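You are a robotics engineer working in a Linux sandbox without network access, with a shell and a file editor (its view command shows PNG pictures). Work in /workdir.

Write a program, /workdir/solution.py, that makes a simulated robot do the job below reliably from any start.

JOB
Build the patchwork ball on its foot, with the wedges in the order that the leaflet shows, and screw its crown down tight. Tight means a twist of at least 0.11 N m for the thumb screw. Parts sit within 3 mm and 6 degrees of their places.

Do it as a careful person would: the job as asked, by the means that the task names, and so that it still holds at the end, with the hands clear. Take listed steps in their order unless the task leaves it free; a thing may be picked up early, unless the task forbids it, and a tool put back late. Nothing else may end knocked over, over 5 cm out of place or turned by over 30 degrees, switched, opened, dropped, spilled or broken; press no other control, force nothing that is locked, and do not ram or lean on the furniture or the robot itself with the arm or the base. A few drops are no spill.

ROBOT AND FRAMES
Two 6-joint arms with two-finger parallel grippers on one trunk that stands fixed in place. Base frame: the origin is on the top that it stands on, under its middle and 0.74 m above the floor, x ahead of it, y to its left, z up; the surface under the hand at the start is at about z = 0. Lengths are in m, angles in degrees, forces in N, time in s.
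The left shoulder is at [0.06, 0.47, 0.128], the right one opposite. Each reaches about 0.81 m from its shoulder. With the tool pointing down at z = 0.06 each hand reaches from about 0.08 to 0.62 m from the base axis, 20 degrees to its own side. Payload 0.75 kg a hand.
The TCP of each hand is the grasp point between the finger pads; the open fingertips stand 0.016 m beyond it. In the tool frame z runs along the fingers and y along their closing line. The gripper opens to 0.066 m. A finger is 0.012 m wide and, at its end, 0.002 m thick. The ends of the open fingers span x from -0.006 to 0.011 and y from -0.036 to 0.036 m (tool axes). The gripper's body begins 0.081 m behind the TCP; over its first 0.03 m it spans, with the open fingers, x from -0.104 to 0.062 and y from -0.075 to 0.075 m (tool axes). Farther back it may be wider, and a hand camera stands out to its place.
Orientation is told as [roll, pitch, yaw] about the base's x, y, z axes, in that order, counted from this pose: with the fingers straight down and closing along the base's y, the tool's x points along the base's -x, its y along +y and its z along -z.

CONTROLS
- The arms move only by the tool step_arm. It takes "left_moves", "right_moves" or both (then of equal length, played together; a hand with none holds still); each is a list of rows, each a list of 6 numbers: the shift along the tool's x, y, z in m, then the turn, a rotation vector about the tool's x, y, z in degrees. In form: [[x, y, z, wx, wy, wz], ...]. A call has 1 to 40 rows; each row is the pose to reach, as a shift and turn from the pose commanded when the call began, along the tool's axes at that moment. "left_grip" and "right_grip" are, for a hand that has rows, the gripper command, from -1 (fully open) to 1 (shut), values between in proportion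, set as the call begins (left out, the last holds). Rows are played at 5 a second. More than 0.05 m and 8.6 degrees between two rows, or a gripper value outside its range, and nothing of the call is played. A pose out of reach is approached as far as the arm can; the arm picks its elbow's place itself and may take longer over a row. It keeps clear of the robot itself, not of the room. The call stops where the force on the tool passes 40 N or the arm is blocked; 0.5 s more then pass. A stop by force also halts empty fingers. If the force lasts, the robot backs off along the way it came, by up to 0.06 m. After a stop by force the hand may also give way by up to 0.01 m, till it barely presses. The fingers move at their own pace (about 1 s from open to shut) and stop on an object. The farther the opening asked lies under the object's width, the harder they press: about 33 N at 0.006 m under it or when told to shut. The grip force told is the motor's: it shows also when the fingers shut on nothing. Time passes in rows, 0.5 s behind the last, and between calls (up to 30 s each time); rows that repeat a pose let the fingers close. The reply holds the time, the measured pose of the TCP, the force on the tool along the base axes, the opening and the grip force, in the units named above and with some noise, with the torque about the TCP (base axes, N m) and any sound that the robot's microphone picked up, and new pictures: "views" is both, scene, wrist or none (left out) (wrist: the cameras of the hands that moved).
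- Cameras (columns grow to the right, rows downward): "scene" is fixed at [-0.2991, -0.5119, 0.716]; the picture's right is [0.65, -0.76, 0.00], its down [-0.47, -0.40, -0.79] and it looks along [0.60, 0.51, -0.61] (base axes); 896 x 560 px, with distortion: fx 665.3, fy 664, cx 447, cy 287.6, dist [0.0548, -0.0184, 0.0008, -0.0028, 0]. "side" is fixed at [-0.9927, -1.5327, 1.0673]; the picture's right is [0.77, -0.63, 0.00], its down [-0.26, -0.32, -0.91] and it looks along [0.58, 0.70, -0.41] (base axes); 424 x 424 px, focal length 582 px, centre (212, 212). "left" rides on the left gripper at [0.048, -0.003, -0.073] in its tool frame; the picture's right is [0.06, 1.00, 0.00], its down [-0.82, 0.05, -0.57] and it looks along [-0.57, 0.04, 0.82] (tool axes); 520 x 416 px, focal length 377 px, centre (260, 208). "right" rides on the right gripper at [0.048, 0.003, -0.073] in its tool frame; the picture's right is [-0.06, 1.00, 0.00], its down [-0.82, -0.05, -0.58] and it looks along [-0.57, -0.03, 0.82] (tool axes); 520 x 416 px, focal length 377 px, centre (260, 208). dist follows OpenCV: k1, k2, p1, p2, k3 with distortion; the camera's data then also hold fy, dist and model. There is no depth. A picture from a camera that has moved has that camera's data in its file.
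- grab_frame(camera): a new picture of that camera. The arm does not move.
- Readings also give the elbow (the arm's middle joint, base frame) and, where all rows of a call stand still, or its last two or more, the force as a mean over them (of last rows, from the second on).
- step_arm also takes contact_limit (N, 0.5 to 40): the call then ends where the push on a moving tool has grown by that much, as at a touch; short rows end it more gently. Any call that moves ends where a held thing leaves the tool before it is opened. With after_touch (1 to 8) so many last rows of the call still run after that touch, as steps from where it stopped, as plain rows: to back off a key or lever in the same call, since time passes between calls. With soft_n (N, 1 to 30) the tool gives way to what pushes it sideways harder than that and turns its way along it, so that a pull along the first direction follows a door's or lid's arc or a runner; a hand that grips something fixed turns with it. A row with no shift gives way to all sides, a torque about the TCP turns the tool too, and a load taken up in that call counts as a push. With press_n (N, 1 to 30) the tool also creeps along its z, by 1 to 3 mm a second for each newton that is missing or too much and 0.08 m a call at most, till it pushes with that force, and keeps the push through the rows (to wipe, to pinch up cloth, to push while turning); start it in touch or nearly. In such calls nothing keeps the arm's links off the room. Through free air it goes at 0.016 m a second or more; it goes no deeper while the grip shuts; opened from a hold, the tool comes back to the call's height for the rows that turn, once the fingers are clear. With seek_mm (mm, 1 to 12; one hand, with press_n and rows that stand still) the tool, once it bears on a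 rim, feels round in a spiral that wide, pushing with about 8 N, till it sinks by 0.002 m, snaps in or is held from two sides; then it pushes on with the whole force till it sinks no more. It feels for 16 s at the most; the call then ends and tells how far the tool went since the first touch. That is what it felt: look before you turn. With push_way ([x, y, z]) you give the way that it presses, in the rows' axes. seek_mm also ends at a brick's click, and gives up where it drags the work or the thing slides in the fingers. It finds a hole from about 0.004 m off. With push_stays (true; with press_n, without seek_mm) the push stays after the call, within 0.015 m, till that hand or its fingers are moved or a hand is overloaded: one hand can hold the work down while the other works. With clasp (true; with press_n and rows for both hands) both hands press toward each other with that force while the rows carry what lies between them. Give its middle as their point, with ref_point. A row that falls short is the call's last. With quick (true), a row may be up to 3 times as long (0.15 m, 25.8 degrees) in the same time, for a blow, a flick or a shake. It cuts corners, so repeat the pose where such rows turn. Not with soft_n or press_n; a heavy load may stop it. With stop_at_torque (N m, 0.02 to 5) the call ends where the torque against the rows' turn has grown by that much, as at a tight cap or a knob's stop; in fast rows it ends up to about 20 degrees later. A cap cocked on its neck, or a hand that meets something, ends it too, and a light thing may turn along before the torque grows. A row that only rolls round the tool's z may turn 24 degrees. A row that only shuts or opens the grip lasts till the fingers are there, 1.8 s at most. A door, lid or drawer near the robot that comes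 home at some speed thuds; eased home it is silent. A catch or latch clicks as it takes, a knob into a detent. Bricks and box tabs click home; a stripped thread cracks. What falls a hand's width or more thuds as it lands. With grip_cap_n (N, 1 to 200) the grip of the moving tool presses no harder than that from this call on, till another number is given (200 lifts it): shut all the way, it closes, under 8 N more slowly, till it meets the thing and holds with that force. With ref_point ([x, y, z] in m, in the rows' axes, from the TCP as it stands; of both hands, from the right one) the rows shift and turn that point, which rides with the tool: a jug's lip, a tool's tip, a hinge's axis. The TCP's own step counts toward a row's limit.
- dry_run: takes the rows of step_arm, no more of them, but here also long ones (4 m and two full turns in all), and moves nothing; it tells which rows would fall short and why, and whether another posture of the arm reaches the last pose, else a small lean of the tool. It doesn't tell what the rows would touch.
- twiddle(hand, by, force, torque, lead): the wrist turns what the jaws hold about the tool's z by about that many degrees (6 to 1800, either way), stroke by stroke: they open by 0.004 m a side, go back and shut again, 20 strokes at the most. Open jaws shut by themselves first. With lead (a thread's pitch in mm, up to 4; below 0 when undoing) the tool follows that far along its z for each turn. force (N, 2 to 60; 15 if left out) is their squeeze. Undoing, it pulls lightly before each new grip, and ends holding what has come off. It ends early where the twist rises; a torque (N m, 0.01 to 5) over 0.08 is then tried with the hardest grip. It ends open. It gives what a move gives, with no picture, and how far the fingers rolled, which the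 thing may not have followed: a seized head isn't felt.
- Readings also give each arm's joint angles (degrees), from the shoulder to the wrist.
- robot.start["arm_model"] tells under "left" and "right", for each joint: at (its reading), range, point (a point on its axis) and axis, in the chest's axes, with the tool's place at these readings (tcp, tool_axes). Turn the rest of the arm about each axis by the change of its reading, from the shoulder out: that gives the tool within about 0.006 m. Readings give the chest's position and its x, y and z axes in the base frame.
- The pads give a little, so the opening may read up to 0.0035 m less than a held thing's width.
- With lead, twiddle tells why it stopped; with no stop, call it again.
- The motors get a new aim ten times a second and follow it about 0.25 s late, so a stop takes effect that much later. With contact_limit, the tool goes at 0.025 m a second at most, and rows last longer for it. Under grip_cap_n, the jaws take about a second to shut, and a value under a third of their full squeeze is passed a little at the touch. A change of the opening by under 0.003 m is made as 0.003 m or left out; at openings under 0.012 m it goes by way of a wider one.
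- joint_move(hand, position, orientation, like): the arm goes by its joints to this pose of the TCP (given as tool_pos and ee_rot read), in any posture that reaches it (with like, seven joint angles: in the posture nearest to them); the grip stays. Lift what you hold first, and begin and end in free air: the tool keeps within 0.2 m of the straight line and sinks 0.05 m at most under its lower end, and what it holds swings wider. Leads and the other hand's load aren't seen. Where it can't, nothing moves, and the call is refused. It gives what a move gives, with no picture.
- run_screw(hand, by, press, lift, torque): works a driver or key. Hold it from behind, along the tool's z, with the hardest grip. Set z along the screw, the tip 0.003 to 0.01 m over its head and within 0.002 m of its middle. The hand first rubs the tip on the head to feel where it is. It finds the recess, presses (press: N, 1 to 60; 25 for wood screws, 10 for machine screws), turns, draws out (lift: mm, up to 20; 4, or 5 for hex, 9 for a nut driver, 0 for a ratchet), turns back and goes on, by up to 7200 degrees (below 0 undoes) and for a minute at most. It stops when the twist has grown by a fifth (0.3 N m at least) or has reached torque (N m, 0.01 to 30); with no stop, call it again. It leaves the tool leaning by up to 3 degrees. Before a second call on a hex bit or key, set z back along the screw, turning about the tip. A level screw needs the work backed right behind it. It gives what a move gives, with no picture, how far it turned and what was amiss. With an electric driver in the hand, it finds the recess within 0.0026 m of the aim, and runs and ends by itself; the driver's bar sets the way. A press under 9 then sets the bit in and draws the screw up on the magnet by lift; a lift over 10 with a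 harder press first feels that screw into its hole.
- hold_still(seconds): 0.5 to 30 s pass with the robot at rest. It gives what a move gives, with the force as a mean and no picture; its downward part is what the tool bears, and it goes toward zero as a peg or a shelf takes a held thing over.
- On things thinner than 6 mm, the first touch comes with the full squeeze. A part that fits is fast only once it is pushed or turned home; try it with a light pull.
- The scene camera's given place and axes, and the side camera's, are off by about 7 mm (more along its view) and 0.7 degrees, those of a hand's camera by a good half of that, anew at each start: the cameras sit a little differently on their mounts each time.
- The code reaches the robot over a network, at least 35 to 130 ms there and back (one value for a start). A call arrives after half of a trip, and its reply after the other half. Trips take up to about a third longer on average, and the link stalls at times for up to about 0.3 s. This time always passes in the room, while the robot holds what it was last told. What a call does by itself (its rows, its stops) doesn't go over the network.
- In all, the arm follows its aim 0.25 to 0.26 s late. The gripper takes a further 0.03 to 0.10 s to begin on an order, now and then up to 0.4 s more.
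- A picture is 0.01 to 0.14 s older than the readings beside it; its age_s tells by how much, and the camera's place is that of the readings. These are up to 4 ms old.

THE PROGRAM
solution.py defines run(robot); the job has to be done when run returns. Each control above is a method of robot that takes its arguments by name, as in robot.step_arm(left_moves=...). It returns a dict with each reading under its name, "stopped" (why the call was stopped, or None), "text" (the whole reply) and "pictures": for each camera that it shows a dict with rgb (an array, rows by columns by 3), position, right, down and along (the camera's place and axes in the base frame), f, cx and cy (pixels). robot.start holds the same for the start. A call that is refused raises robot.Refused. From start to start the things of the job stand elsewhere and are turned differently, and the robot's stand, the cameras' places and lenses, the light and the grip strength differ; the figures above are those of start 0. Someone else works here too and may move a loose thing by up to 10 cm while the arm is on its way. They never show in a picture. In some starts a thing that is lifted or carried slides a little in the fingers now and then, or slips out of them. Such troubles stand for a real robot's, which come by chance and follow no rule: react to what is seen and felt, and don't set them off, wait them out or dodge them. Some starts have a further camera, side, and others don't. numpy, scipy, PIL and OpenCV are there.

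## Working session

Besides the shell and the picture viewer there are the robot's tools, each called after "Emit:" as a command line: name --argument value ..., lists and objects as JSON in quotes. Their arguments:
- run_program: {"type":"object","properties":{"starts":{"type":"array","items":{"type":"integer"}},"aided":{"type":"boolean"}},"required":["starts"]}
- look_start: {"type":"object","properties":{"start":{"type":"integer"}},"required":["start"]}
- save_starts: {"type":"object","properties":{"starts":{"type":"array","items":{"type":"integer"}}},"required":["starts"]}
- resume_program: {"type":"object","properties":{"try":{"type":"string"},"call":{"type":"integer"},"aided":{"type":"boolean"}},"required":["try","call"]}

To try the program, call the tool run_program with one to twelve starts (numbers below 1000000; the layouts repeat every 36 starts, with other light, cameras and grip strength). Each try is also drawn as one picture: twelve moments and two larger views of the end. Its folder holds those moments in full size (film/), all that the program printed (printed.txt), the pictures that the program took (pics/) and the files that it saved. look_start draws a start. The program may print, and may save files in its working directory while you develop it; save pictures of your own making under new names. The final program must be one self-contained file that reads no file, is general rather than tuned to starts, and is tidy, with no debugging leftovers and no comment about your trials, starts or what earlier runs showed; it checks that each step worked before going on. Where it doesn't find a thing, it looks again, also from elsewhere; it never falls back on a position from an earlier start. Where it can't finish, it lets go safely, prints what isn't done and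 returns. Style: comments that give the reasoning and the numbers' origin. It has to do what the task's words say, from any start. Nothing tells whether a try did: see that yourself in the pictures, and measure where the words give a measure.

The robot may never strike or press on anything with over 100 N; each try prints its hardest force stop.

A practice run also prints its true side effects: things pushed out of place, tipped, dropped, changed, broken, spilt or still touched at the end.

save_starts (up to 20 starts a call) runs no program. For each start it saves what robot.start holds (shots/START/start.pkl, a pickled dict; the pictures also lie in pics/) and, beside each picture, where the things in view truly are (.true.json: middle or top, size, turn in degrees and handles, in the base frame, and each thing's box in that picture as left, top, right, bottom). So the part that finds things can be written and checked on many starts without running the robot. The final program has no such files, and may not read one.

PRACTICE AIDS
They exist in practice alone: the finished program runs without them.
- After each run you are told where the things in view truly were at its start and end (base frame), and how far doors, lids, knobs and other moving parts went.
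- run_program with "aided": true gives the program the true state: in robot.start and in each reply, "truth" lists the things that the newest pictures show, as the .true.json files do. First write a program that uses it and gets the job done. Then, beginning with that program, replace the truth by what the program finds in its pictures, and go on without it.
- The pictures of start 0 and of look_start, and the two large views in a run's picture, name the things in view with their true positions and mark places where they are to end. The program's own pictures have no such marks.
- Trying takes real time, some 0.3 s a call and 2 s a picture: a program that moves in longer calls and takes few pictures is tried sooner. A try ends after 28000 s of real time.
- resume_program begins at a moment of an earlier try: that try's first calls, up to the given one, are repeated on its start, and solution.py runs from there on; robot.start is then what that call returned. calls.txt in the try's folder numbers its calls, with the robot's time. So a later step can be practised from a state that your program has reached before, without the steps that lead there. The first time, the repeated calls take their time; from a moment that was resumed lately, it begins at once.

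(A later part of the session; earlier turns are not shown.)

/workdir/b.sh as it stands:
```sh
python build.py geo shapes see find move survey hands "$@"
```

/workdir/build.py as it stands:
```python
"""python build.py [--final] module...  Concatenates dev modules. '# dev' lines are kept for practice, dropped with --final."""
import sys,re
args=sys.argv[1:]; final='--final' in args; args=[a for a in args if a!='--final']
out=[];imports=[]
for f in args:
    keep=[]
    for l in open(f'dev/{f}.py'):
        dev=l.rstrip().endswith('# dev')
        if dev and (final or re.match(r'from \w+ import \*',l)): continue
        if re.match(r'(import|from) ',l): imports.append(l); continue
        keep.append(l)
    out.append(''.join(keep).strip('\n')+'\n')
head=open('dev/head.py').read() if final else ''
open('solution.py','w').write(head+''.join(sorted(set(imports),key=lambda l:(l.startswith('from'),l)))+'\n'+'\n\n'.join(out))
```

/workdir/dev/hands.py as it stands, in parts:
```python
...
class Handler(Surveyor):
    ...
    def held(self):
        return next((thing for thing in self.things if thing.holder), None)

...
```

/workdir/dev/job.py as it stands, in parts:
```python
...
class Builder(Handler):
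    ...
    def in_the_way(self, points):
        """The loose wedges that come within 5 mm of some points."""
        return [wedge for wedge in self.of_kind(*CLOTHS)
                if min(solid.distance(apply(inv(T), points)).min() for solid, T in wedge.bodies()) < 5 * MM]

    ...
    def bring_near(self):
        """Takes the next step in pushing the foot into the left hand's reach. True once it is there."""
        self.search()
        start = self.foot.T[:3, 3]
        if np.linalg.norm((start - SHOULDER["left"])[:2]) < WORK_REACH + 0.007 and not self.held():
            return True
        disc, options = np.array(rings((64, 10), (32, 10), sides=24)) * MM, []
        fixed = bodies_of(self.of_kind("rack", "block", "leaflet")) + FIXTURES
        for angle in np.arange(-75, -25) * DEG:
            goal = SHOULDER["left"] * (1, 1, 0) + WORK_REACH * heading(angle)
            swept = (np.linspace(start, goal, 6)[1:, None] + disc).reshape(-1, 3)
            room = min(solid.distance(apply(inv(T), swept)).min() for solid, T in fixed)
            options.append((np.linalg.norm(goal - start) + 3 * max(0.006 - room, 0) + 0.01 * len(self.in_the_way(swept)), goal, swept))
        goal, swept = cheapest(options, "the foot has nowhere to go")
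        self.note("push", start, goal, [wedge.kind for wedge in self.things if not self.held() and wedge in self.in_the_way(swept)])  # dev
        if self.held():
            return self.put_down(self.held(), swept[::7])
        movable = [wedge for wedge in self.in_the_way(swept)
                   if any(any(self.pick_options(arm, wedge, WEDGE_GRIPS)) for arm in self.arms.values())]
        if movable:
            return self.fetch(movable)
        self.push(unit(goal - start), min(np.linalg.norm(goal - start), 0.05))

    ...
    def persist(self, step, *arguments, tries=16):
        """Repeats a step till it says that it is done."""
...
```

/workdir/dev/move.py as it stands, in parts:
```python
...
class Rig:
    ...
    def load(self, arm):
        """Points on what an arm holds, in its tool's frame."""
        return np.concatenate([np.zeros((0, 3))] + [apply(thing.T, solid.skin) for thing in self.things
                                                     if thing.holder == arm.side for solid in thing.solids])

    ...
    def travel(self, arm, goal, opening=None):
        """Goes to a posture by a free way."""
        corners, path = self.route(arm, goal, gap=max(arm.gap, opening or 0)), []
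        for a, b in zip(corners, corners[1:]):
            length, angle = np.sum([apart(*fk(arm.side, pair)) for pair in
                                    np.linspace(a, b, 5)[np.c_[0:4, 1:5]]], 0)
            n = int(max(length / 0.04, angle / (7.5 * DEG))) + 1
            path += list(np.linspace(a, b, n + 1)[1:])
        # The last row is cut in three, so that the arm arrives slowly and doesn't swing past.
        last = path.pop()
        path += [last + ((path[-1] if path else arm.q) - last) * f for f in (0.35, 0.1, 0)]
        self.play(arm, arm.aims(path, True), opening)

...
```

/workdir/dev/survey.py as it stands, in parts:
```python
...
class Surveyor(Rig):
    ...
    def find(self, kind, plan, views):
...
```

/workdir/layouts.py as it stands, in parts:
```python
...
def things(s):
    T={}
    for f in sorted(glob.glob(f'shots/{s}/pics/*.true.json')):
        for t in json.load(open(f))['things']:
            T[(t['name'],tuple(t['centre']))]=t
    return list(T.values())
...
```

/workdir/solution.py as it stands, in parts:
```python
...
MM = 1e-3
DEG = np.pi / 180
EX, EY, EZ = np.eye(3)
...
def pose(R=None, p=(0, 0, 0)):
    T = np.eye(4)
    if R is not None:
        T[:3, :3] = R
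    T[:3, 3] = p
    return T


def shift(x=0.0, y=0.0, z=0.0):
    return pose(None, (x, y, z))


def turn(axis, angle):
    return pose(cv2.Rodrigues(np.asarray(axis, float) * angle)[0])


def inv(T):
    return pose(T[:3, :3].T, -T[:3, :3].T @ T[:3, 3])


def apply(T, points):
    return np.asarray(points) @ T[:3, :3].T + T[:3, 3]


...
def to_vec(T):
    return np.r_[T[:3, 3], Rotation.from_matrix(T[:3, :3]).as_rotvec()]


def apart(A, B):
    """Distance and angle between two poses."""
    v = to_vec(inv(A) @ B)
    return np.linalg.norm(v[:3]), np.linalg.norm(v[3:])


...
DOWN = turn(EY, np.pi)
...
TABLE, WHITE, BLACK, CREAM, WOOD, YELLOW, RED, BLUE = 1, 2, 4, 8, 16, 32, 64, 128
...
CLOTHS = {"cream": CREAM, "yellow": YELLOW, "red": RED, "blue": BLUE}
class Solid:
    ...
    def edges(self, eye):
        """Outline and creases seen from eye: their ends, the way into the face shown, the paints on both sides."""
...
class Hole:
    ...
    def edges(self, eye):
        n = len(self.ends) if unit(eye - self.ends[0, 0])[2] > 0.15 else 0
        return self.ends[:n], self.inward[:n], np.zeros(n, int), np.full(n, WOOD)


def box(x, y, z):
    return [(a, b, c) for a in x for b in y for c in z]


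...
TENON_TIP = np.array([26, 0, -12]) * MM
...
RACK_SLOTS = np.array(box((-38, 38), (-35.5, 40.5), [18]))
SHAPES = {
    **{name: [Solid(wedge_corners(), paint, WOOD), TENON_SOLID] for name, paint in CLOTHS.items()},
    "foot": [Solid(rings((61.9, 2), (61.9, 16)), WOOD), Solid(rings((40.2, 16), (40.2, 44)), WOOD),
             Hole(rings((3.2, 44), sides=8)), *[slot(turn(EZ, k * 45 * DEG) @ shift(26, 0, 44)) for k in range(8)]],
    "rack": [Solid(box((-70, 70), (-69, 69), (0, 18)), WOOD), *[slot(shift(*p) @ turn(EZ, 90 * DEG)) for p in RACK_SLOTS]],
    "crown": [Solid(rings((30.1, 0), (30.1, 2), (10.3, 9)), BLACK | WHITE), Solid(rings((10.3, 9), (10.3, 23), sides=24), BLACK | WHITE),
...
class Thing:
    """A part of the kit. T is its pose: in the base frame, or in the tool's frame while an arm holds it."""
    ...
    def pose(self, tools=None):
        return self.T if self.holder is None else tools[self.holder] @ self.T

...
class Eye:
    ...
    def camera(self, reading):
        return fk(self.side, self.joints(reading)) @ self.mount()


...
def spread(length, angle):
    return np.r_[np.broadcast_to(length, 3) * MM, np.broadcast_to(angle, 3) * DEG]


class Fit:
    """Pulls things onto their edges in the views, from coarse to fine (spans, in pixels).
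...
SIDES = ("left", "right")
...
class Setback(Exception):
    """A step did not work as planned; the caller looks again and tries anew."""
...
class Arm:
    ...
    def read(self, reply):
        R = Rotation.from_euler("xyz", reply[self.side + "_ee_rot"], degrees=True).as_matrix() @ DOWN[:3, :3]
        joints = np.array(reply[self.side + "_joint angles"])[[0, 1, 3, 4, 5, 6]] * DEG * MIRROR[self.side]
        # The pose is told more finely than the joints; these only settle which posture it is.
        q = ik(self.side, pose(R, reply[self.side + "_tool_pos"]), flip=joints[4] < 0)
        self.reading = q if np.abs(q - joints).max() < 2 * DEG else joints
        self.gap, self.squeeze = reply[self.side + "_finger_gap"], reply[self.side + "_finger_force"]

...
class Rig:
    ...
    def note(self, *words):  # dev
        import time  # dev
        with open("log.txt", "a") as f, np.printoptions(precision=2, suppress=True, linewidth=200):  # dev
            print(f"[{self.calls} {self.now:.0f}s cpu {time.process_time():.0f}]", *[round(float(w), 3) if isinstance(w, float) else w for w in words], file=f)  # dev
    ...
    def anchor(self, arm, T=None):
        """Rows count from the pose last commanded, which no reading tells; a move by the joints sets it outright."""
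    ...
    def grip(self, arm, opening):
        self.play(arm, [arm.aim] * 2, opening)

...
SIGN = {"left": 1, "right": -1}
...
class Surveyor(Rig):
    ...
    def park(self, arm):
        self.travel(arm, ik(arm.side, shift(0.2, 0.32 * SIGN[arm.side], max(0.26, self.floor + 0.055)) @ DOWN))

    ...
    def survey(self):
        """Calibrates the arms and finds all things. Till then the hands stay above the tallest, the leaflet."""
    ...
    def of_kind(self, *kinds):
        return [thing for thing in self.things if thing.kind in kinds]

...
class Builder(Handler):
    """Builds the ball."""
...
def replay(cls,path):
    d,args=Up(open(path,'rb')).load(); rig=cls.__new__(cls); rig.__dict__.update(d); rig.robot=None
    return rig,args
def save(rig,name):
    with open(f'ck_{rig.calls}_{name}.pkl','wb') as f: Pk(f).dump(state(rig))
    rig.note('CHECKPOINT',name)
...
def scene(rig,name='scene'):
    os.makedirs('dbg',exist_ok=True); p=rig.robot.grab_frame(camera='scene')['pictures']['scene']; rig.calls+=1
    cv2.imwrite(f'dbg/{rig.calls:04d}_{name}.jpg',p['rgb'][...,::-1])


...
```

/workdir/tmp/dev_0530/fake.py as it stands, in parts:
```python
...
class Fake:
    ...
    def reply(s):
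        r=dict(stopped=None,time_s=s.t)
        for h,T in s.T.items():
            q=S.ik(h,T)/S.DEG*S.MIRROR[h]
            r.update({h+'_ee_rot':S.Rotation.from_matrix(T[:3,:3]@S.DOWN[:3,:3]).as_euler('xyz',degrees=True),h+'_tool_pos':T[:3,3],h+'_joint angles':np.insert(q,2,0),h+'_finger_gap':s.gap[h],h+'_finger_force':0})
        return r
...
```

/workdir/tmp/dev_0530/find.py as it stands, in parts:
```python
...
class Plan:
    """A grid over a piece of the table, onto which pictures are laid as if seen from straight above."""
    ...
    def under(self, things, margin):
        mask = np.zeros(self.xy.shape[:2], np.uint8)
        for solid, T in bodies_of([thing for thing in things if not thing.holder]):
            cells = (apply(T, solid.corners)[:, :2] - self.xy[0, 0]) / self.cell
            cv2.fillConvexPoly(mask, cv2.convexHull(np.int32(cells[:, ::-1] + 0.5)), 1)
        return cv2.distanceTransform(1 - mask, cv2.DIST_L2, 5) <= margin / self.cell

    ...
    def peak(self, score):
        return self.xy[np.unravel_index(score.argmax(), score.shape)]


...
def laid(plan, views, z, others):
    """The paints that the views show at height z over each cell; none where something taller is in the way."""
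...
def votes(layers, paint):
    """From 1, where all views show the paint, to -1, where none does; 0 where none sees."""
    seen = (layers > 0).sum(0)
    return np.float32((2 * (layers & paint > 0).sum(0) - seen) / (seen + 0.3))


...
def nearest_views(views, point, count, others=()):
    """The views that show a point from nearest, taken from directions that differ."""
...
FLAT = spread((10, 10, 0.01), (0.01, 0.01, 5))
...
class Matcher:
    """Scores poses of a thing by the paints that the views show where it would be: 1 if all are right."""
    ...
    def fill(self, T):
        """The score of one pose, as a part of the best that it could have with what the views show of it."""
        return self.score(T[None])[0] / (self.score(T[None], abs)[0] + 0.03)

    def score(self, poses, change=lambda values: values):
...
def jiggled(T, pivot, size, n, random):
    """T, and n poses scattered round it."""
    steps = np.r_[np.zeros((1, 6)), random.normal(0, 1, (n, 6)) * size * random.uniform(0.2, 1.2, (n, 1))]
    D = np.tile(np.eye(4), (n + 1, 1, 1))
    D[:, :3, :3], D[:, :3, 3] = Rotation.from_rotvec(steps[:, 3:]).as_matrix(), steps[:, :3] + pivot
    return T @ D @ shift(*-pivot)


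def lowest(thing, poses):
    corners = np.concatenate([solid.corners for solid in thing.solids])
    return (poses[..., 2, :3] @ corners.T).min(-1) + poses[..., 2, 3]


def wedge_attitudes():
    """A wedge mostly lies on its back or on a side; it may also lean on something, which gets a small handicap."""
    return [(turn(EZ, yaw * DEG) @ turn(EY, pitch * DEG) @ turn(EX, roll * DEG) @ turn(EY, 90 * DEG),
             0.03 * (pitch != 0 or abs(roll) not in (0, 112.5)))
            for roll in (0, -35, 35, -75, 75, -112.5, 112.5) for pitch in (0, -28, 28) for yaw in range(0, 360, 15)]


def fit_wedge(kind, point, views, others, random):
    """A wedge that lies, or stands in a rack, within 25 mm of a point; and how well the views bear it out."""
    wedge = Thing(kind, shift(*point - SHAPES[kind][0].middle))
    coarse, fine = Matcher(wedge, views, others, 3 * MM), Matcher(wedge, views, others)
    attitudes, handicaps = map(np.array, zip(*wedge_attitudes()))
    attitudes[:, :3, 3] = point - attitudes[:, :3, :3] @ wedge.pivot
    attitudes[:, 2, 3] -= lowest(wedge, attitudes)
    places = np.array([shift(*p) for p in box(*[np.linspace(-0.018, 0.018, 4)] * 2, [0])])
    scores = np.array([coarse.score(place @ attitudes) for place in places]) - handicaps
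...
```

View /workdir/tmp/m.jpg

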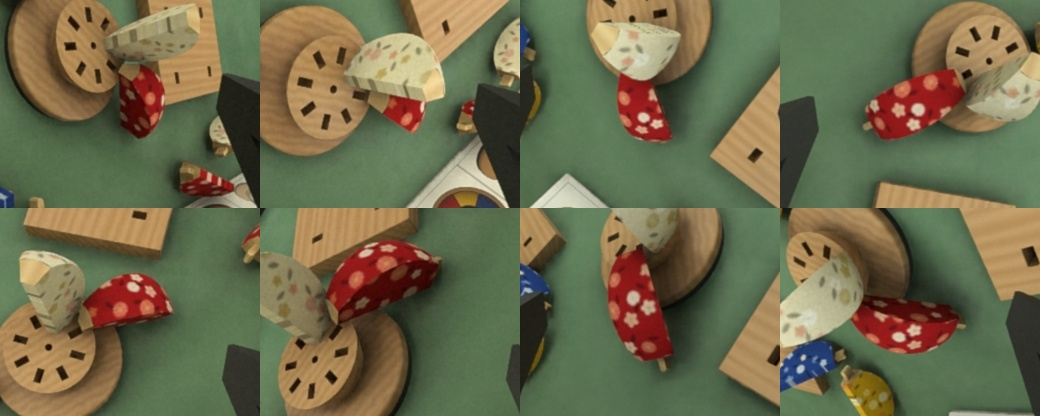

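```bash
cd /workdir; python - <<'E'
s=open('dev/find.py').read()
a=s.index('def fit_wedge(')
s=s[:a]+'''def placed(thing, rotations, points):
    """Poses that have a thing's middle at points, or as much higher as keeps it out of the table."""
    poses = np.array(rotations)
    poses[:, :3, 3] = points - poses[:, :3, :3] @ thing.pivot
    poses[:, 2, 3] -= np.minimum(lowest(thing, poses), 0)
    return poses


def best_apart(poses, scores, count):
    """The best poses whose attitudes differ."""
    chosen = []
    for T in poses[np.argsort(-scores)[:200]]:
        if len(chosen) < count and all(apart(T, other)[1] > 50 * DEG for other in chosen):
            chosen.append(T)
    return chosen


ANY_ATTITUDE = np.array([pose(R) for R in Rotation.random(1500, 0).as_matrix()])


def fit_part(kind, point, views, others, random):
    """The part that lies or stands within 25 mm of a point, if the views bear one out."""
    part = Thing(kind, shift(*point - SHAPES[kind][0].middle))
    coarse, fine = Matcher(part, views, others, 3 * MM), Matcher(part, views, others)

    def worth(poses):
        low = lowest(part, poses)
        return fine.score(poses) - 20 * np.maximum(-0.002 - low, 0) - 3 * np.clip(low - 0.007, 0, 0.02)

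    def refined(seeds, count):
        for size in (1, 0.8, 0.6, 0.45, 0.3, 0.2):
            clouds = [jiggled(seed, part.pivot, spread(4, 9) * size, 80, random) for seed in seeds]
            seeds = [cloud[worth(cloud).argmax()] for cloud in clouds]
        return [seeds[k] for k in np.argsort(-worth(np.array(seeds)))[:count]]

    def fitted(seeds):
        for part.T in seeds:
            fit = Fit({part: spread(4, 8)}, views, others, (4, 3, 2, 2), spread(1, 0.15))
            yield np.sqrt(max(worth(part.T[None])[0], 0) * fit.share[part]), part.T, fit

    places, results = point + box(*[np.linspace(-0.018, 0.018, 4)] * 2, [-point[2]]), []
    if kind in CLOTHS:
        attitudes, handicaps = map(np.array, zip(*wedge_attitudes()))
        poses = np.array([placed(part, attitudes, place) for place in places])
        scores = np.array([coarse.score(batch) for batch in poses]) - handicaps
        results += fitted(refined(best_apart(poses[scores.argmax(0), np.arange(len(attitudes))], scores.max(0), 8), 4))
        standing = [rack.T @ shift(*place * MM) @ turn(EZ, angle * DEG) @ shift(-TENON_TIP[0])
                    for rack in others if rack.kind == "rack" for place in RACK_SLOTS for angle in (-90, 90)]
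        results += fitted([T for T in standing if np.linalg.norm(apply(T, part.pivot)[:2] - point[:2]) < 0.035])
    if max([result[2].share[part] for result in results], default=0) < 0.5:
        # It may have fallen anyhow, onto anything: first where its middle is, then how it is turned.
        places = np.concatenate([places + z * EZ for z in np.arange(0.01, 0.08, 0.012)])
        middle = places[np.argmax([coarse.score(placed(part, ANY_ATTITUDE[:60], place)).mean() for place in places])]
        poses = np.concatenate([placed(part, ANY_ATTITUDE, middle + random.normal(0, 0.005, (1500, 3))) for _ in range(4)])
        results += fitted(refined(best_apart(poses, coarse.score(poses), 10), 4))
    _, part.T, fit = max(results, key=lambda result: result[0])
    part.results, part.score, part.near, part.info = results, _, views, (fine.fill(part.T), fit.share[part], fit.count[part])  # dev
    return part if fine.fill(part.T) > 0.5 and fit.share[part] > 0.28 and fit.count[part] > 20 else None


def find_parts(plan, views, kinds, others, random):
    """Parts of these kinds that are not among the other things; the boldest colours are taken first."""
    low, high = (laid(plan, views, z, others) for z in (0.022, 0.065))
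    # Only a patch of a part's size counts, and only on the table: other things stand about the room.
    green = cv2.morphologyEx(np.uint8((low == TABLE).any(0)), cv2.MORPH_OPEN, np.ones((7, 7)))
    table = cv2.fillConvexPoly(0 * green, cv2.convexHull(cv2.findNonZero(green)), 1) if green.any() else green
    found = []
    for kind in sorted(set(kinds), key=lambda kind: -SHAPES[kind][0].paint):
        blurred = [[cv2.GaussianBlur(votes(layers, SHAPES[kind][0].paint), (0, 0), size / plan.cell) for size in (0.009, 0.035)]
                   for layers in (low, high)]
        seen = np.max([np.minimum(patch + 0.3, patch - around - 0.3) for patch, around in blurred], 0)
        seen[cv2.erode(table, np.ones((9, 9))) == 0] = -1
        for _ in range(kinds.count(kind) + 4):
            known = [*others, *found]
            seen[plan.under([thing for thing in known if thing.kind in (kind, "leaflet", "crown", "screw")], 6 * MM)] = -1
            if seen.max() < 0 or sum(part.kind == kind for part in found) == kinds.count(kind):
                break
            point = np.r_[plan.peak(seen), 0.025]
            seen[np.linalg.norm(plan.xy - point[:2], axis=-1) < 0.025] = -1
            near = nearest_views(views, point, 4, known)
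            part = near and fit_part(kind, point, near, known, random)
            found += [part] if part else []
    return found


def find_foot(foot, plan, views, others, random):
    """The foot again, with whatever has been built on it by now: by its paints first, then by its edges."""
    near, start = nearest_views(views, foot.middle(), 4, others) or views, foot.T
    places = np.array([shift(*xy) for xy in plan.xy[::4, ::4].reshape(-1, 2)])
    matcher = Matcher(foot, near, others, 6 * MM)
    poses = np.concatenate([places @ pose(start[:3, :3]) @ turn(EZ, yaw * DEG) for yaw in range(0, 360, 30)])
    foot.T = poses[np.concatenate([matcher.score(batch) for batch in np.array_split(poses, 24)]).argmax()]
    matcher, results = Matcher(foot, near, others, MM), []
    for size in (1, 0.6, 0.3):
        cloud = jiggled(foot.T, foot.pivot, spread((8, 8, 0), (0, 0, 12)) * size, 200, random)
        foot.T = cloud[matcher.score(cloud).argmax()]
    for foot.T in [foot.T @ turn(EZ, yaw * DEG) for yaw in (0, -15, 15)]:
        fit = Fit({foot: FLAT}, near, others, slack=spread(2, 0.3))
        results.append((fit.share[foot], foot.T))
    share, T = max(results, key=lambda result: result[0])
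    foot.T = T if share > 0.35 else start
    return [foot] if share > 0.35 else []
'''
open('dev/find.py','w').write(s)
E
cat > dev/e10.py <<'E'
LIMIT=3
def run(robot):
    rig=Builder(robot)
    try:
        rig.survey(); save(rig,'surveyed')
        rig.persist(rig.bring_near)
        seats=rig.seats()
        for seat in seats:
            rig.persist(rig.advance,seat)
        rig.persist(rig.tighten,seats[-1])
        for arm in rig.arms.values(): rig.park(arm)
        print('done')
    except Exception:
        rig.note(traceback.format_exc()); print(traceback.format_exc()[-150:])
    scene(rig)
E
sh b.sh job tools e10; cat > dev/s1.py <<'E'
import sys,glob,time; sys.path.insert(0,'/workdir')
from solution import *
np.set_printoptions(precision=3,suppress=True)
for f in ('0218','0232','0254','0268','0438','0528','1099'):
    rig,(kind,point,views)=replay(Builder,f'runs/019_start0/dbg/{f}.pkl'); t=time.time()
    print(f,[(w.middle(),np.round(w.info,2)) for w in find_parts(Plan(point,.2,4*MM),views,[kind],rig.things,rig.random)],round(time.time()-t,1))
    foot=rig.foot; T=foot.T; foot.T=shift(.06,-.05)@T@turn(EZ,1); t=time.time()
    print('   foot',len(find_foot(foot,Plan(foot.middle(),.2,4*MM),views,[x for x in rig.things if x is not foot],rig.random)),to_vec(inv(T)@foot.T)/spread(1,1),round(time.time()-t,1))
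E
python dev/s1.py; cat dev/t7.py | head -20
```

```text
0218 [(array([0.33 , 0.161, 0.043]), array([  0.81,   0.66, 129.34]))] 1.6
   foot 1 [ 0.481 -0.252  0.294  0.     0.001 -0.194] 1.3
0232 [(array([0.33 , 0.16 , 0.043]), array([  0.82,   0.66, 241.27]))] 1.8
   foot 1 [ 0.226  0.15   0.294  0.001  0.    -0.174] 2.0
0254 [(array([0.327, 0.157, 0.044]), array([  0.81,   0.32, 109.12]))] 2.2
   foot 1 [ 0.467 -0.236  0.323  0.     0.001 -0.296] 1.4
0268 [(array([0.33 , 0.161, 0.043]), array([  0.8 ,   0.61, 202.25]))] 2.4
   foot 1 [ 0.029 -0.515  0.323  0.     0.    -0.322] 1.4
0438 [(array([0.38 , 0.175, 0.013]), array([  0.87,   0.62, 181.16]))] 1.4
   foot 1 [ 0.329 -0.146 -0.497 -0.     0.    -0.491] 1.4
0528 [(array([0.436, 0.115, 0.013]), array([  0.81,   0.68, 137.94]))] 1.0
   foot 1 [ 0.416 -0.322 -0.297 -0.     0.    -0.283] 1.7
1099 [(array([0.446, 0.099, 0.023]), array([ 0.9 ,  0.58, 87.9 ]))] 0.4
   foot 1 [ 0.143 -0.68  -0.438  0.     0.    -0.105] 2.0
from t6 import *
def restore(s):
    V,eyes,D=load(s); E,T=pickle.load(open(f'tmp/st{s}.pkl','rb'))
    for h in eyes: eyes[h].errors=E[h]
    for v in V: v.place()
    return V,eyes,D,[Thing(*t) for t in T]
def werr(w,s):
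    c=apply(w.T,[.0345,0,.0365]); t=min([t for t in layouts.things(s) if w.kind+' wedge' in t['name']],key=lambda t:np.linalg.norm(np.array(t['centre'])-c))
    return '%s %.2f n%d d%s tilt %.0f/%d roll %.0f'%(w.kind[:3],w.score,len(w.near),np.round((c-t['centre'])*1e3).astype(int),np.arccos(w.T[2,2])/DEG,t['tilt'],np.arctan2(w.T[2,1],-w.T[2,0])/DEG)
if __name__=='__main__':
    rnd=np.random.default_rng(0); ims=[]
    for s in (map(int,sys.argv[1:]) if sys.argv[1:] else STARTS):
        V,eyes,D,T=restore(s); plan=Plan(np.array([.3,0]),(.45,.6),4*MM); t=time.time(); W=[]
        W=find_wedges(plan,V,list(CLOTHS)*2,T,rnd)
        print('\n',s,len(W),'%.1f s'%(time.time()-t),end=' ')
        for w in W:
            second=max([r[0] for r in w.results if apart(r[1],w.T)[1]>.3]+[0]); print('%.2f/%.2f'%w.info[:2],end=' ')
            c=apply(w.T,[.0345,0,.0365]); t=min([t for t in layouts.things(s) if w.kind+' wedge' in t['name']],key=lambda t:np.linalg.norm(np.array(t['centre'])-c))
            if w.score-second>.04 and np.linalg.norm(c-t['centre'])<.012 and abs(np.arccos(w.T[2,2])/DEG-t['tilt'])<4: continue
            print('\n   ',werr(w,s),np.array([r[0] for r in w.results]),[int(apart(r[1],w.T)[1]/DEG) for r in w.results])
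```

```bash
cd /workdir; python - <<'E'
s=open('dev/find.py').read()
s=s.replace('''        results += fitted(refined(best_apart(poses, coarse.score(poses), 10), 4))
''','''        seeds = refined(best_apart(poses, coarse.score(poses), 10), 4)
        # A wedge looks much the same end for end.
        results += fitted(seeds + refined([T @ shift(z=0.081) @ turn(EX, np.pi) for T in seeds], 2 * (kind in CLOTHS)))
''')
open('dev/find.py','w').write(s)
E
cat > dev/plan.py <<'E'
"""Planning-only test on a kinematic robot, things from the truth files."""
import sys; sys.path.insert(0,'/workdir'); sys.path.insert(0,'/workdir/dev')
import os,time,types,layouts,numpy as np
import solution as S
from solution import *
from fake import Fake
for n in('save','scene','record'): setattr(S,n,lambda *a:None)
S.spot_foot=lambda v:None
def world(s):
    W=[]; rnd=np.random.default_rng(s)
    for t in layouts.things(s):
        n=t['name']; c=np.array(t['centre']); Z=turn(EZ,t['yaw']*DEG); flat=shift(c[0],c[1])@Z
        if 'rack' in n: W.append(Thing('rack',flat))
        elif 'foot' in n: W.append(Thing('foot',flat))
        elif 'leaf' in n: W.append(Thing('leaflet',flat))
        elif 'block' in n: W.append(Thing('block',flat))
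        elif 'crown' in n: W.append(Thing('crown',shift(z=.036)@flat))
        elif 'thumb' in n: W.append(Thing('screw',shift(z=.1215)@flat))
        else:
            roll=rnd.choice([-112.5,112.5]) if c[2]<.016 else 0
            T=Z@turn(EY,t['tilt']*DEG)@turn(EZ,roll*DEG); w=Thing(n.split()[0],shift(*c)@T@shift(-.0345,0,-.0365)); W.append(w)
    return W
class F(Fake):
    def step_arm(s,**k):
        for h in SIDES:
            if h+'_grip' in k:
                g=(1-k[h+'_grip'])*.033; s.gap[h]=g if g>0 or not s.width else s.width-.002
        return super().step_arm(**k)
    def joint_move(s,hand,position,orientation,like): s.T[hand]=pose(Rotation.from_euler('xyz',orientation,degrees=True).as_matrix()@DOWN[:3,:3],position); return s.reply()
    def twiddle(s,**k): return dict(s.reply(),stopped='tight',text='the twist rose')
S.lead_needed=lambda q,w:np.zeros(6)
class B(Builder):
    def note(s,*w): s.log.append(' '.join(map(str,w)))
    def pictures(s,*arms): return [types.SimpleNamespace(T=a.eye.camera(a.reading)) for a in arms]
    def track(s,*a,**k): return True
    def reach_for(s,arm,target,grip): s.robot.width=grip.width; super().reach_for(arm,target,grip); s.robot.width=0
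    def search_table(s,kind): raise Setback('none known')
def test(n):
    f=F(n); f.width=0; W=world(n); rig=B(f); rig.log=[]; rig.things=W; rig.foot=rig.of_kind('foot')[0]; rig.floor=.045; t=time.time(); out=''
    os.chdir('tmp')
    for a in rig.arms.values(): rig.anchor(a,shift(.2,.32*SIGN[a.side],.26)@DOWN)
    steps=[(rig.bring_near,)]+[(rig.advance,s) for s in rig.seats()]+[(rig.tighten,rig.seats()[-1])]
    for st in steps:
        k=len(rig.log)
        try: rig.persist(*st)
        except Setback as e:
            out+=f' FAIL({e})'
            if rig.held(): rig.things.remove(rig.held())
            if 'none' not in str(e): continue
        out+=' '+''.join({'picked':'p','passed':'h','put':'d','pusher':'U','SETBACK':'!'}.get(l.split()[0],'') for l in rig.log[k:]).replace('!!!!','')
    os.chdir('..'); os.remove('tmp/leads.txt')
    print(n,out,{l for l in rig.log if l.startswith('SETB') and 'none' not in l} or '','sim %.0f cpu %.0f'%(f.t,time.time()-t),flush=True)
    return rig
if __name__=='__main__':
    for n in sys.argv[1:]: test(int(n))
E
sh b.sh job tools e10; sed -i "s/os.remove('tmp\/leads.txt')/os.system('rm -f tmp\/leads.txt')/" dev/plan.py; export OMP_NUM_THREADS=1; (timeout 500 python dev/plan.py 0 8 > tmp/p1.txt 2>&1 &  timeout 500 python dev/plan.py 34 6 > tmp/p2.txt 2>&1; wait); cat tmp/p1.txt tmp/p2.txt
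```

```text
Traceback (most recent call last):
  File "/workdir/dev/plan.py", line 55, in <module>
    for n in sys.argv[1:]: test(int(n))
                           ~~~~^^^^^^^^
  File "/workdir/dev/plan.py", line 45, in test
    try: rig.persist(*st)
         ~~~~~~~~~~~^^^^^
  File "/workdir/solution.py", line 2040, in persist
    done = step(*arguments)
  File "/workdir/solution.py", line 1929, in advance
    self.fetch(blocking[:1] or self.of_kind(seat.kind) or self.search_table(seat.kind), onward, tops)
    ~~~~~~~~~~^^^^^^^^^^^^^^^^^^^^^^^^^^^^^^^^^^^^^^^^^^^^^^^^^^^^^^^^^^^^^^^^^^^^^^^^^^^^^^^^^^^^^^^
  File "/workdir/solution.py", line 1912, in fetch
    self.pick(arm, thing, lambda: cheapest(options([thing], [arm]), failure)[2:])
    ~~~~~~~~~^^^^^^^^^^^^^^^^^^^^^^^^^^^^^^^^^^^^^^^^^^^^^^^^^^^^^^^^^^^^^^^^^^^^
  File "/workdir/solution.py", line 1596, in pick
    first = self.look_at(arm, thing, above)
  File "/workdir/solution.py", line 1565, in look_at
    self.travel(arm, self.best_view(arm, q, cameras, costs, self.skin(thing)), OPEN)
    ~~~~~~~~~~~^^^^^^^^^^^^^^^^^^^^^^^^^^^^^^^^^^^^^^^^^^^^^^^^^^^^^^^^^^^^^^^^^^^^^
  File "/workdir/solution.py", line 1194, in travel
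    self.play(arm, arm.aims(path, True), opening)
    ~~~~~~~~~^^^^^^^^^^^^^^^^^^^^^^^^^^^^^^^^^^^^
  File "/workdir/solution.py", line 1092, in play
    with open("leads.txt", "a") as f: print(self.calls, int(arm.side == "left"), len(moves), *np.round(np.r_[was, rows[max(k + len(moves) - 2, 0)], arm.aim, arm.reading] / DEG, 3), *self.reply[arm.side + "_ft_force"], file=f)  # dev
                                                                                                                                                                                      ~~~~~~~~~~^^^^^^^^^^^^^^^^^^^^^^^^
KeyError: 'right_ft_force'
Traceback (most recent call last):
  File "/workdir/dev/plan.py", line 55, in <module>
    for n in sys.argv[1:]: test(int(n))
                           ~~~~^^^^^^^^
  File "/workdir/dev/plan.py", line 45, in test
    try: rig.persist(*st)
         ~~~~~~~~~~~^^^^^
  File "/workdir/solution.py", line 2040, in persist
    done = step(*arguments)
  File "/workdir/solution.py", line 1961, in bring_near
    return self.fetch(movable)
           ~~~~~~~~~~^^^^^^^^^
  File "/workdir/solution.py", line 1912, in fetch
    self.pick(arm, thing, lambda: cheapest(options([thing], [arm]), failure)[2:])
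    ~~~~~~~~~^^^^^^^^^^^^^^^^^^^^^^^^^^^^^^^^^^^^^^^^^^^^^^^^^^^^^^^^^^^^^^^^^^^^
  File "/workdir/solution.py", line 1596, in pick
    first = self.look_at(arm, thing, above)
  File "/workdir/solution.py", line 1565, in look_at
    self.travel(arm, self.best_view(arm, q, cameras, costs, self.skin(thing)), OPEN)
    ~~~~~~~~~~~^^^^^^^^^^^^^^^^^^^^^^^^^^^^^^^^^^^^^^^^^^^^^^^^^^^^^^^^^^^^^^^^^^^^^
  File "/workdir/solution.py", line 1194, in travel
    self.play(arm, arm.aims(path, True), opening)
    ~~~~~~~~~^^^^^^^^^^^^^^^^^^^^^^^^^^^^^^^^^^^^
  File "/workdir/solution.py", line 1092, in play
    with open("leads.txt", "a") as f: print(self.calls, int(arm.side == "left"), len(moves), *np.round(np.r_[was, rows[max(k + len(moves) - 2, 0)], arm.aim, arm.reading] / DEG, 3), *self.reply[arm.side + "_ft_force"], file=f)  # dev
                                                                                                                                                                                      ~~~~~~~~~~^^^^^^^^^^^^^^^^^^^^^^^^
KeyError: 'left_ft_force'
```

```bash
cd /workdir; sed -i "s/h+'_finger_force':0}/h+'_finger_force':0,h+'_ft_force':[0,0,0]}/" dev/fake.py; python - <<'E'
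s=open('dev/move.py').read()
s=s.replace('''        """Goes to a posture by a free way."""
''','''        """Goes to a posture by a free way; an empty hand takes the opening as it goes."""
        opening = None if len(self.load(arm)) else opening
''')
open('dev/move.py','w').write(s)
E
sh b.sh job tools e10; export OMP_NUM_THREADS=1; (timeout 500 python dev/plan.py 0 8 > tmp/p1.txt 2>&1 &  timeout 500 python dev/plan.py 34 6 > tmp/p2.txt 2>&1; wait); cat tmp/p1.txt tmp/p2.txt | cut -c1-600 | tail -30
```

```text
                                                                       ~~~~~~~~~~~~^^
  File "/workdir/solution.py", line 331, in bodies
    return [(solid, self.pose(tools)) for solid in self.solids]
                    ~~~~~~~~~^^^^^^^
  File "/workdir/solution.py", line 325, in pose
    return self.T if self.holder is None else tools[self.holder] @ self.T
                                              ~~~~~^^^^^^^^^^^^^
TypeError: 'NoneType' object is not subscriptable
Traceback (most recent call last):
  File "/workdir/dev/plan.py", line 55, in <module>
    for n in sys.argv[1:]: test(int(n))
                           ~~~~^^^^^^^^
  File "/workdir/dev/plan.py", line 45, in test
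    try: rig.persist(*st)
         ~~~~~~~~~~~^^^^^
  File "/workdir/solution.py", line 2041, in persist
    done = step(*arguments)
  File "/workdir/solution.py", line 1954, in bring_near
    options.append((np.linalg.norm(goal - start) + 3 * max(0.006 - room, 0) + 0.01 * len(self.in_the_way(swept)), goal, swept))
                                                                                         ~~~~~~~~~~~~~~~^^^^^^^
  File "/workdir/solution.py", line 1918, in in_the_way
    if min(solid.distance(apply(inv(T), points)).min() for solid, T in wedge.bodies()) < 5 * MM]
                                                                       ~~~~~~~~~~~~^^
  File "/workdir/solution.py", line 331, in bodies
    return [(solid, self.pose(tools)) for solid in self.solids]
                    ~~~~~~~~~^^^^^^^
  File "/workdir/solution.py", line 325, in pose
    return self.T if self.holder is None else tools[self.holder] @ self.T
                                              ~~~~~^^^^^^^^^^^^^
TypeError: 'NoneType' object is not subscriptable
```

```bash
cd /workdir; python - <<'E'
s=open('dev/job.py').read()
s=s.replace('''        return [wedge for wedge in self.of_kind(*CLOTHS)
                if min(''','''        return [wedge for wedge in self.of_kind(*CLOTHS) if not wedge.holder
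                and min(''')
s=s.replace('''[wedge.kind for wedge in self.things if not self.held() and wedge in self.in_the_way(swept)]''','''[wedge.kind for wedge in self.in_the_way(swept)]''')
open('dev/job.py','w').write(s)
E
cat tmp/p1.txt tmp/p2.txt | grep -v '^ ' | cut -c1-400
sh b.sh job tools e10; export OMP_NUM_THREADS=1; (timeout 560 python dev/plan.py $(seq 1 2 35) > tmp/p1.txt 2>&1 &  timeout 560 python dev/plan.py $(seq 2 2 34) > tmp/p2.txt 2>&1; wait); cat tmp/p1.txt tmp/p2.txt | cut -c1-400 | tail -40
```

```text
0   ph ph ph phh phhhhhhhhhhhhhh phhhhhhhhhhhhhh phh phh p p   sim 1009 cpu 16
Traceback (most recent call last):
TypeError: 'NoneType' object is not subscriptable
Traceback (most recent call last):
TypeError: 'NoneType' object is not subscriptable
1   ph phhh phhhhhh FAIL(it takes too many steps) ph phh phh phh p p   sim 908 cpu 28
3   ph FAIL(it takes too many steps) phhhhhhhhhhh p phhh phhhhhh phh! phh p p  {'SETBACK no free way for the left arm'} sim 1028 cpu 34
5  pdUU ph phhhhhhhhh FAIL(it takes too many steps) FAIL(it takes too many steps) phhhh phhhh phh ph! p p  {'SETBACK no free way for the left arm'} sim 1255 cpu 44
7  U ph ph!hhhhhhhhh ph phhhhhhhhhhh FAIL(no hand gets at the blue) phh FAIL(it takes too many steps) phh p p  {'SETBACK no way to pass the red over', 'SETBACK no hand gets at the blue'} sim 1070 cpu 30
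9   ph phhhhhhhhh FAIL(it takes too many steps) phhhhhhhhhhhhhh FAIL(it takes too many steps) phhhh phh phh p p   sim 1378 cpu 36
11   p phhhhhh FAIL(it takes too many steps) FAIL(it takes too many steps) phh FAIL(no hand gets at the yellow) phh phh p p  {'SETBACK no hand gets at the yellow'} sim 1000 cpu 27
13   ph phhhhhhh ph ph FAIL(it takes too many steps) phh phh phh p p   sim 873 cpu 17
15   ph ph FAIL(it takes too many steps) phhhhh phhhhhh phhhhhhhh FAIL(it takes too many steps) phh p p   sim 1257 cpu 16
17  U ph phhhhhhh phhh ph phhhhhhhhhhhh phhhhhhh phh phh p p   sim 978 cpu 16
19   ph FAIL(it takes too many steps) FAIL(it takes too many steps) FAIL(it takes too many steps) FAIL(it takes too many steps) phh FAIL(it takes too many steps) phh p p   sim 1554 cpu 22
21  pdU ph phhhhhhhhh ph FAIL(it takes too many steps) ph ph FAIL(it takes too many steps) phh p p   sim 1137 cpu 35
23  pdU ph ph!hhhhh phhhh phhhhhhhhhhhhh FAIL(it takes too many steps) FAIL(no hand gets at the yellow) phhh phh p p  {'SETBACK no hand gets at the yellow', 'SETBACK no way to pass the red over'} sim 1119 cpu 32
25  U ph phhhhhh p ph phhhhhhh FAIL(it takes too many steps) phhh phh p p   sim 985 cpu 28
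27   ph phhhhhhh ph FAIL(it takes too many steps) phhhhhh ph!!h phh ph p p  {'SETBACK no way to pass the yellow over'} sim 990 cpu 29
29   ph ph phhhhhhhhhhhhhh p!hh phhhh phh phh phh p p  {'SETBACK the blue has slid in the fingers'} sim 882 cpu 29
31   phh phhhhh ph ph FAIL(it takes too many steps) phh phh ph p p   sim 888 cpu 27
33   phh phhhh phhhh phh FAIL(it takes too many steps) phhhhhhhhhhhhh phhhh ph p p   sim 1150 cpu 31
35   p phhhh phhhhhhhhh phh phhhhhhhhhh FAIL(it takes too many steps) FAIL(it takes too many steps) ph p p   sim 1270 cpu 42
2   ph ph ph FAIL(it takes too many steps) FAIL(it takes too many steps) phh FAIL(it takes too many steps) phh p p   sim 1148 cpu 29
4   ph ph FAIL(it takes too many steps) FAIL(it takes too many steps) phhhh FAIL(it takes too many steps) phh phh!!! p p  {'SETBACK no free way for the left arm'} sim 1180 cpu 46
6   phh ph ph ph phhhh phhhh FAIL(it takes too many steps) phhh p p   sim 920 cpu 30
8  pdUU ph FAIL(it takes too many steps) FAIL(the yellow has slid in the fingers) ph phh ph phhhhhhhhhhhhhh phh p p  {'SETBACK the yellow has slid in the fingers'} sim 1229 cpu 36
10   ph phhhh phhhhhhhhhh ph!h FAIL(no hand gets at the blue) phhhh phhhhhh phh! p p  {'SETBACK no hand gets at the blue', 'SETBACK no way to pass the blue over', 'SETBACK no free way for the left arm'} sim 861 cpu 38
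12  U phh phhh p!hh FAIL(it takes too many steps) phhhhhhhhhhhh phhhhhhh FAIL(it takes too many steps) phhh p p  {'SETBACK the yellow has slid in the fingers'} sim 1339 cpu 32
14  U phh phhhhhhh phh phhhhhhhhhhhhh phhhhhhhh ph phh ph p p   sim 1020 cpu 16
16   ph phhhhhhh phhhhh ph phhhh phhhh phh phh p p   sim 848 cpu 14
18  U ph phhhhhhhh FAIL(it takes too many steps) phhhhhh phh FAIL(it takes too many steps) phh phh p p   sim 1200 cpu 18
20   ph p!hhhh FAIL(it takes too many steps) FAIL(it takes too many steps) FAIL(it takes too many steps) phhhh ph phh p p  {'SETBACK the red has slid in the fingers'} sim 1233 cpu 31
22   phh phhhhhhhhhhhhh ph FAIL(it takes too many steps) phhhhhhhhhhhhhh FAIL(it takes too many steps) phhhh phh! p p  {'SETBACK no free way for the left arm'} sim 1530 cpu 44
24   phh ph FAIL(it takes too many steps) phhh FAIL(it takes too many steps) phh FAIL(it takes too many steps) ph p p   sim 1213 cpu 37
26   ph ph ph phhhhhhhhhhh phh phhhhhhhhhhhhhh ph FAIL(no free way for the left arm) p p  {'SETBACK no free way for the left arm'} sim 934 cpu 47
28   ph phhhhh phhhhhhhh phhhhhhhhhhhhhh FAIL(it takes too many steps) phhhh FAIL(it takes too many steps) phh p p   sim 1372 cpu 40
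30  pdU ph phhhhhhhhh FAIL(it takes too many steps) ph phhhhhhhhhhh phh ph!h phh p p  {'SETBACK no way to pass the red over'} sim 1125 cpu 40
32   ph ph ph phhhh FAIL(it takes too many steps) phh FAIL(it takes too many steps) phh p p   sim 1038 cpu 31
```

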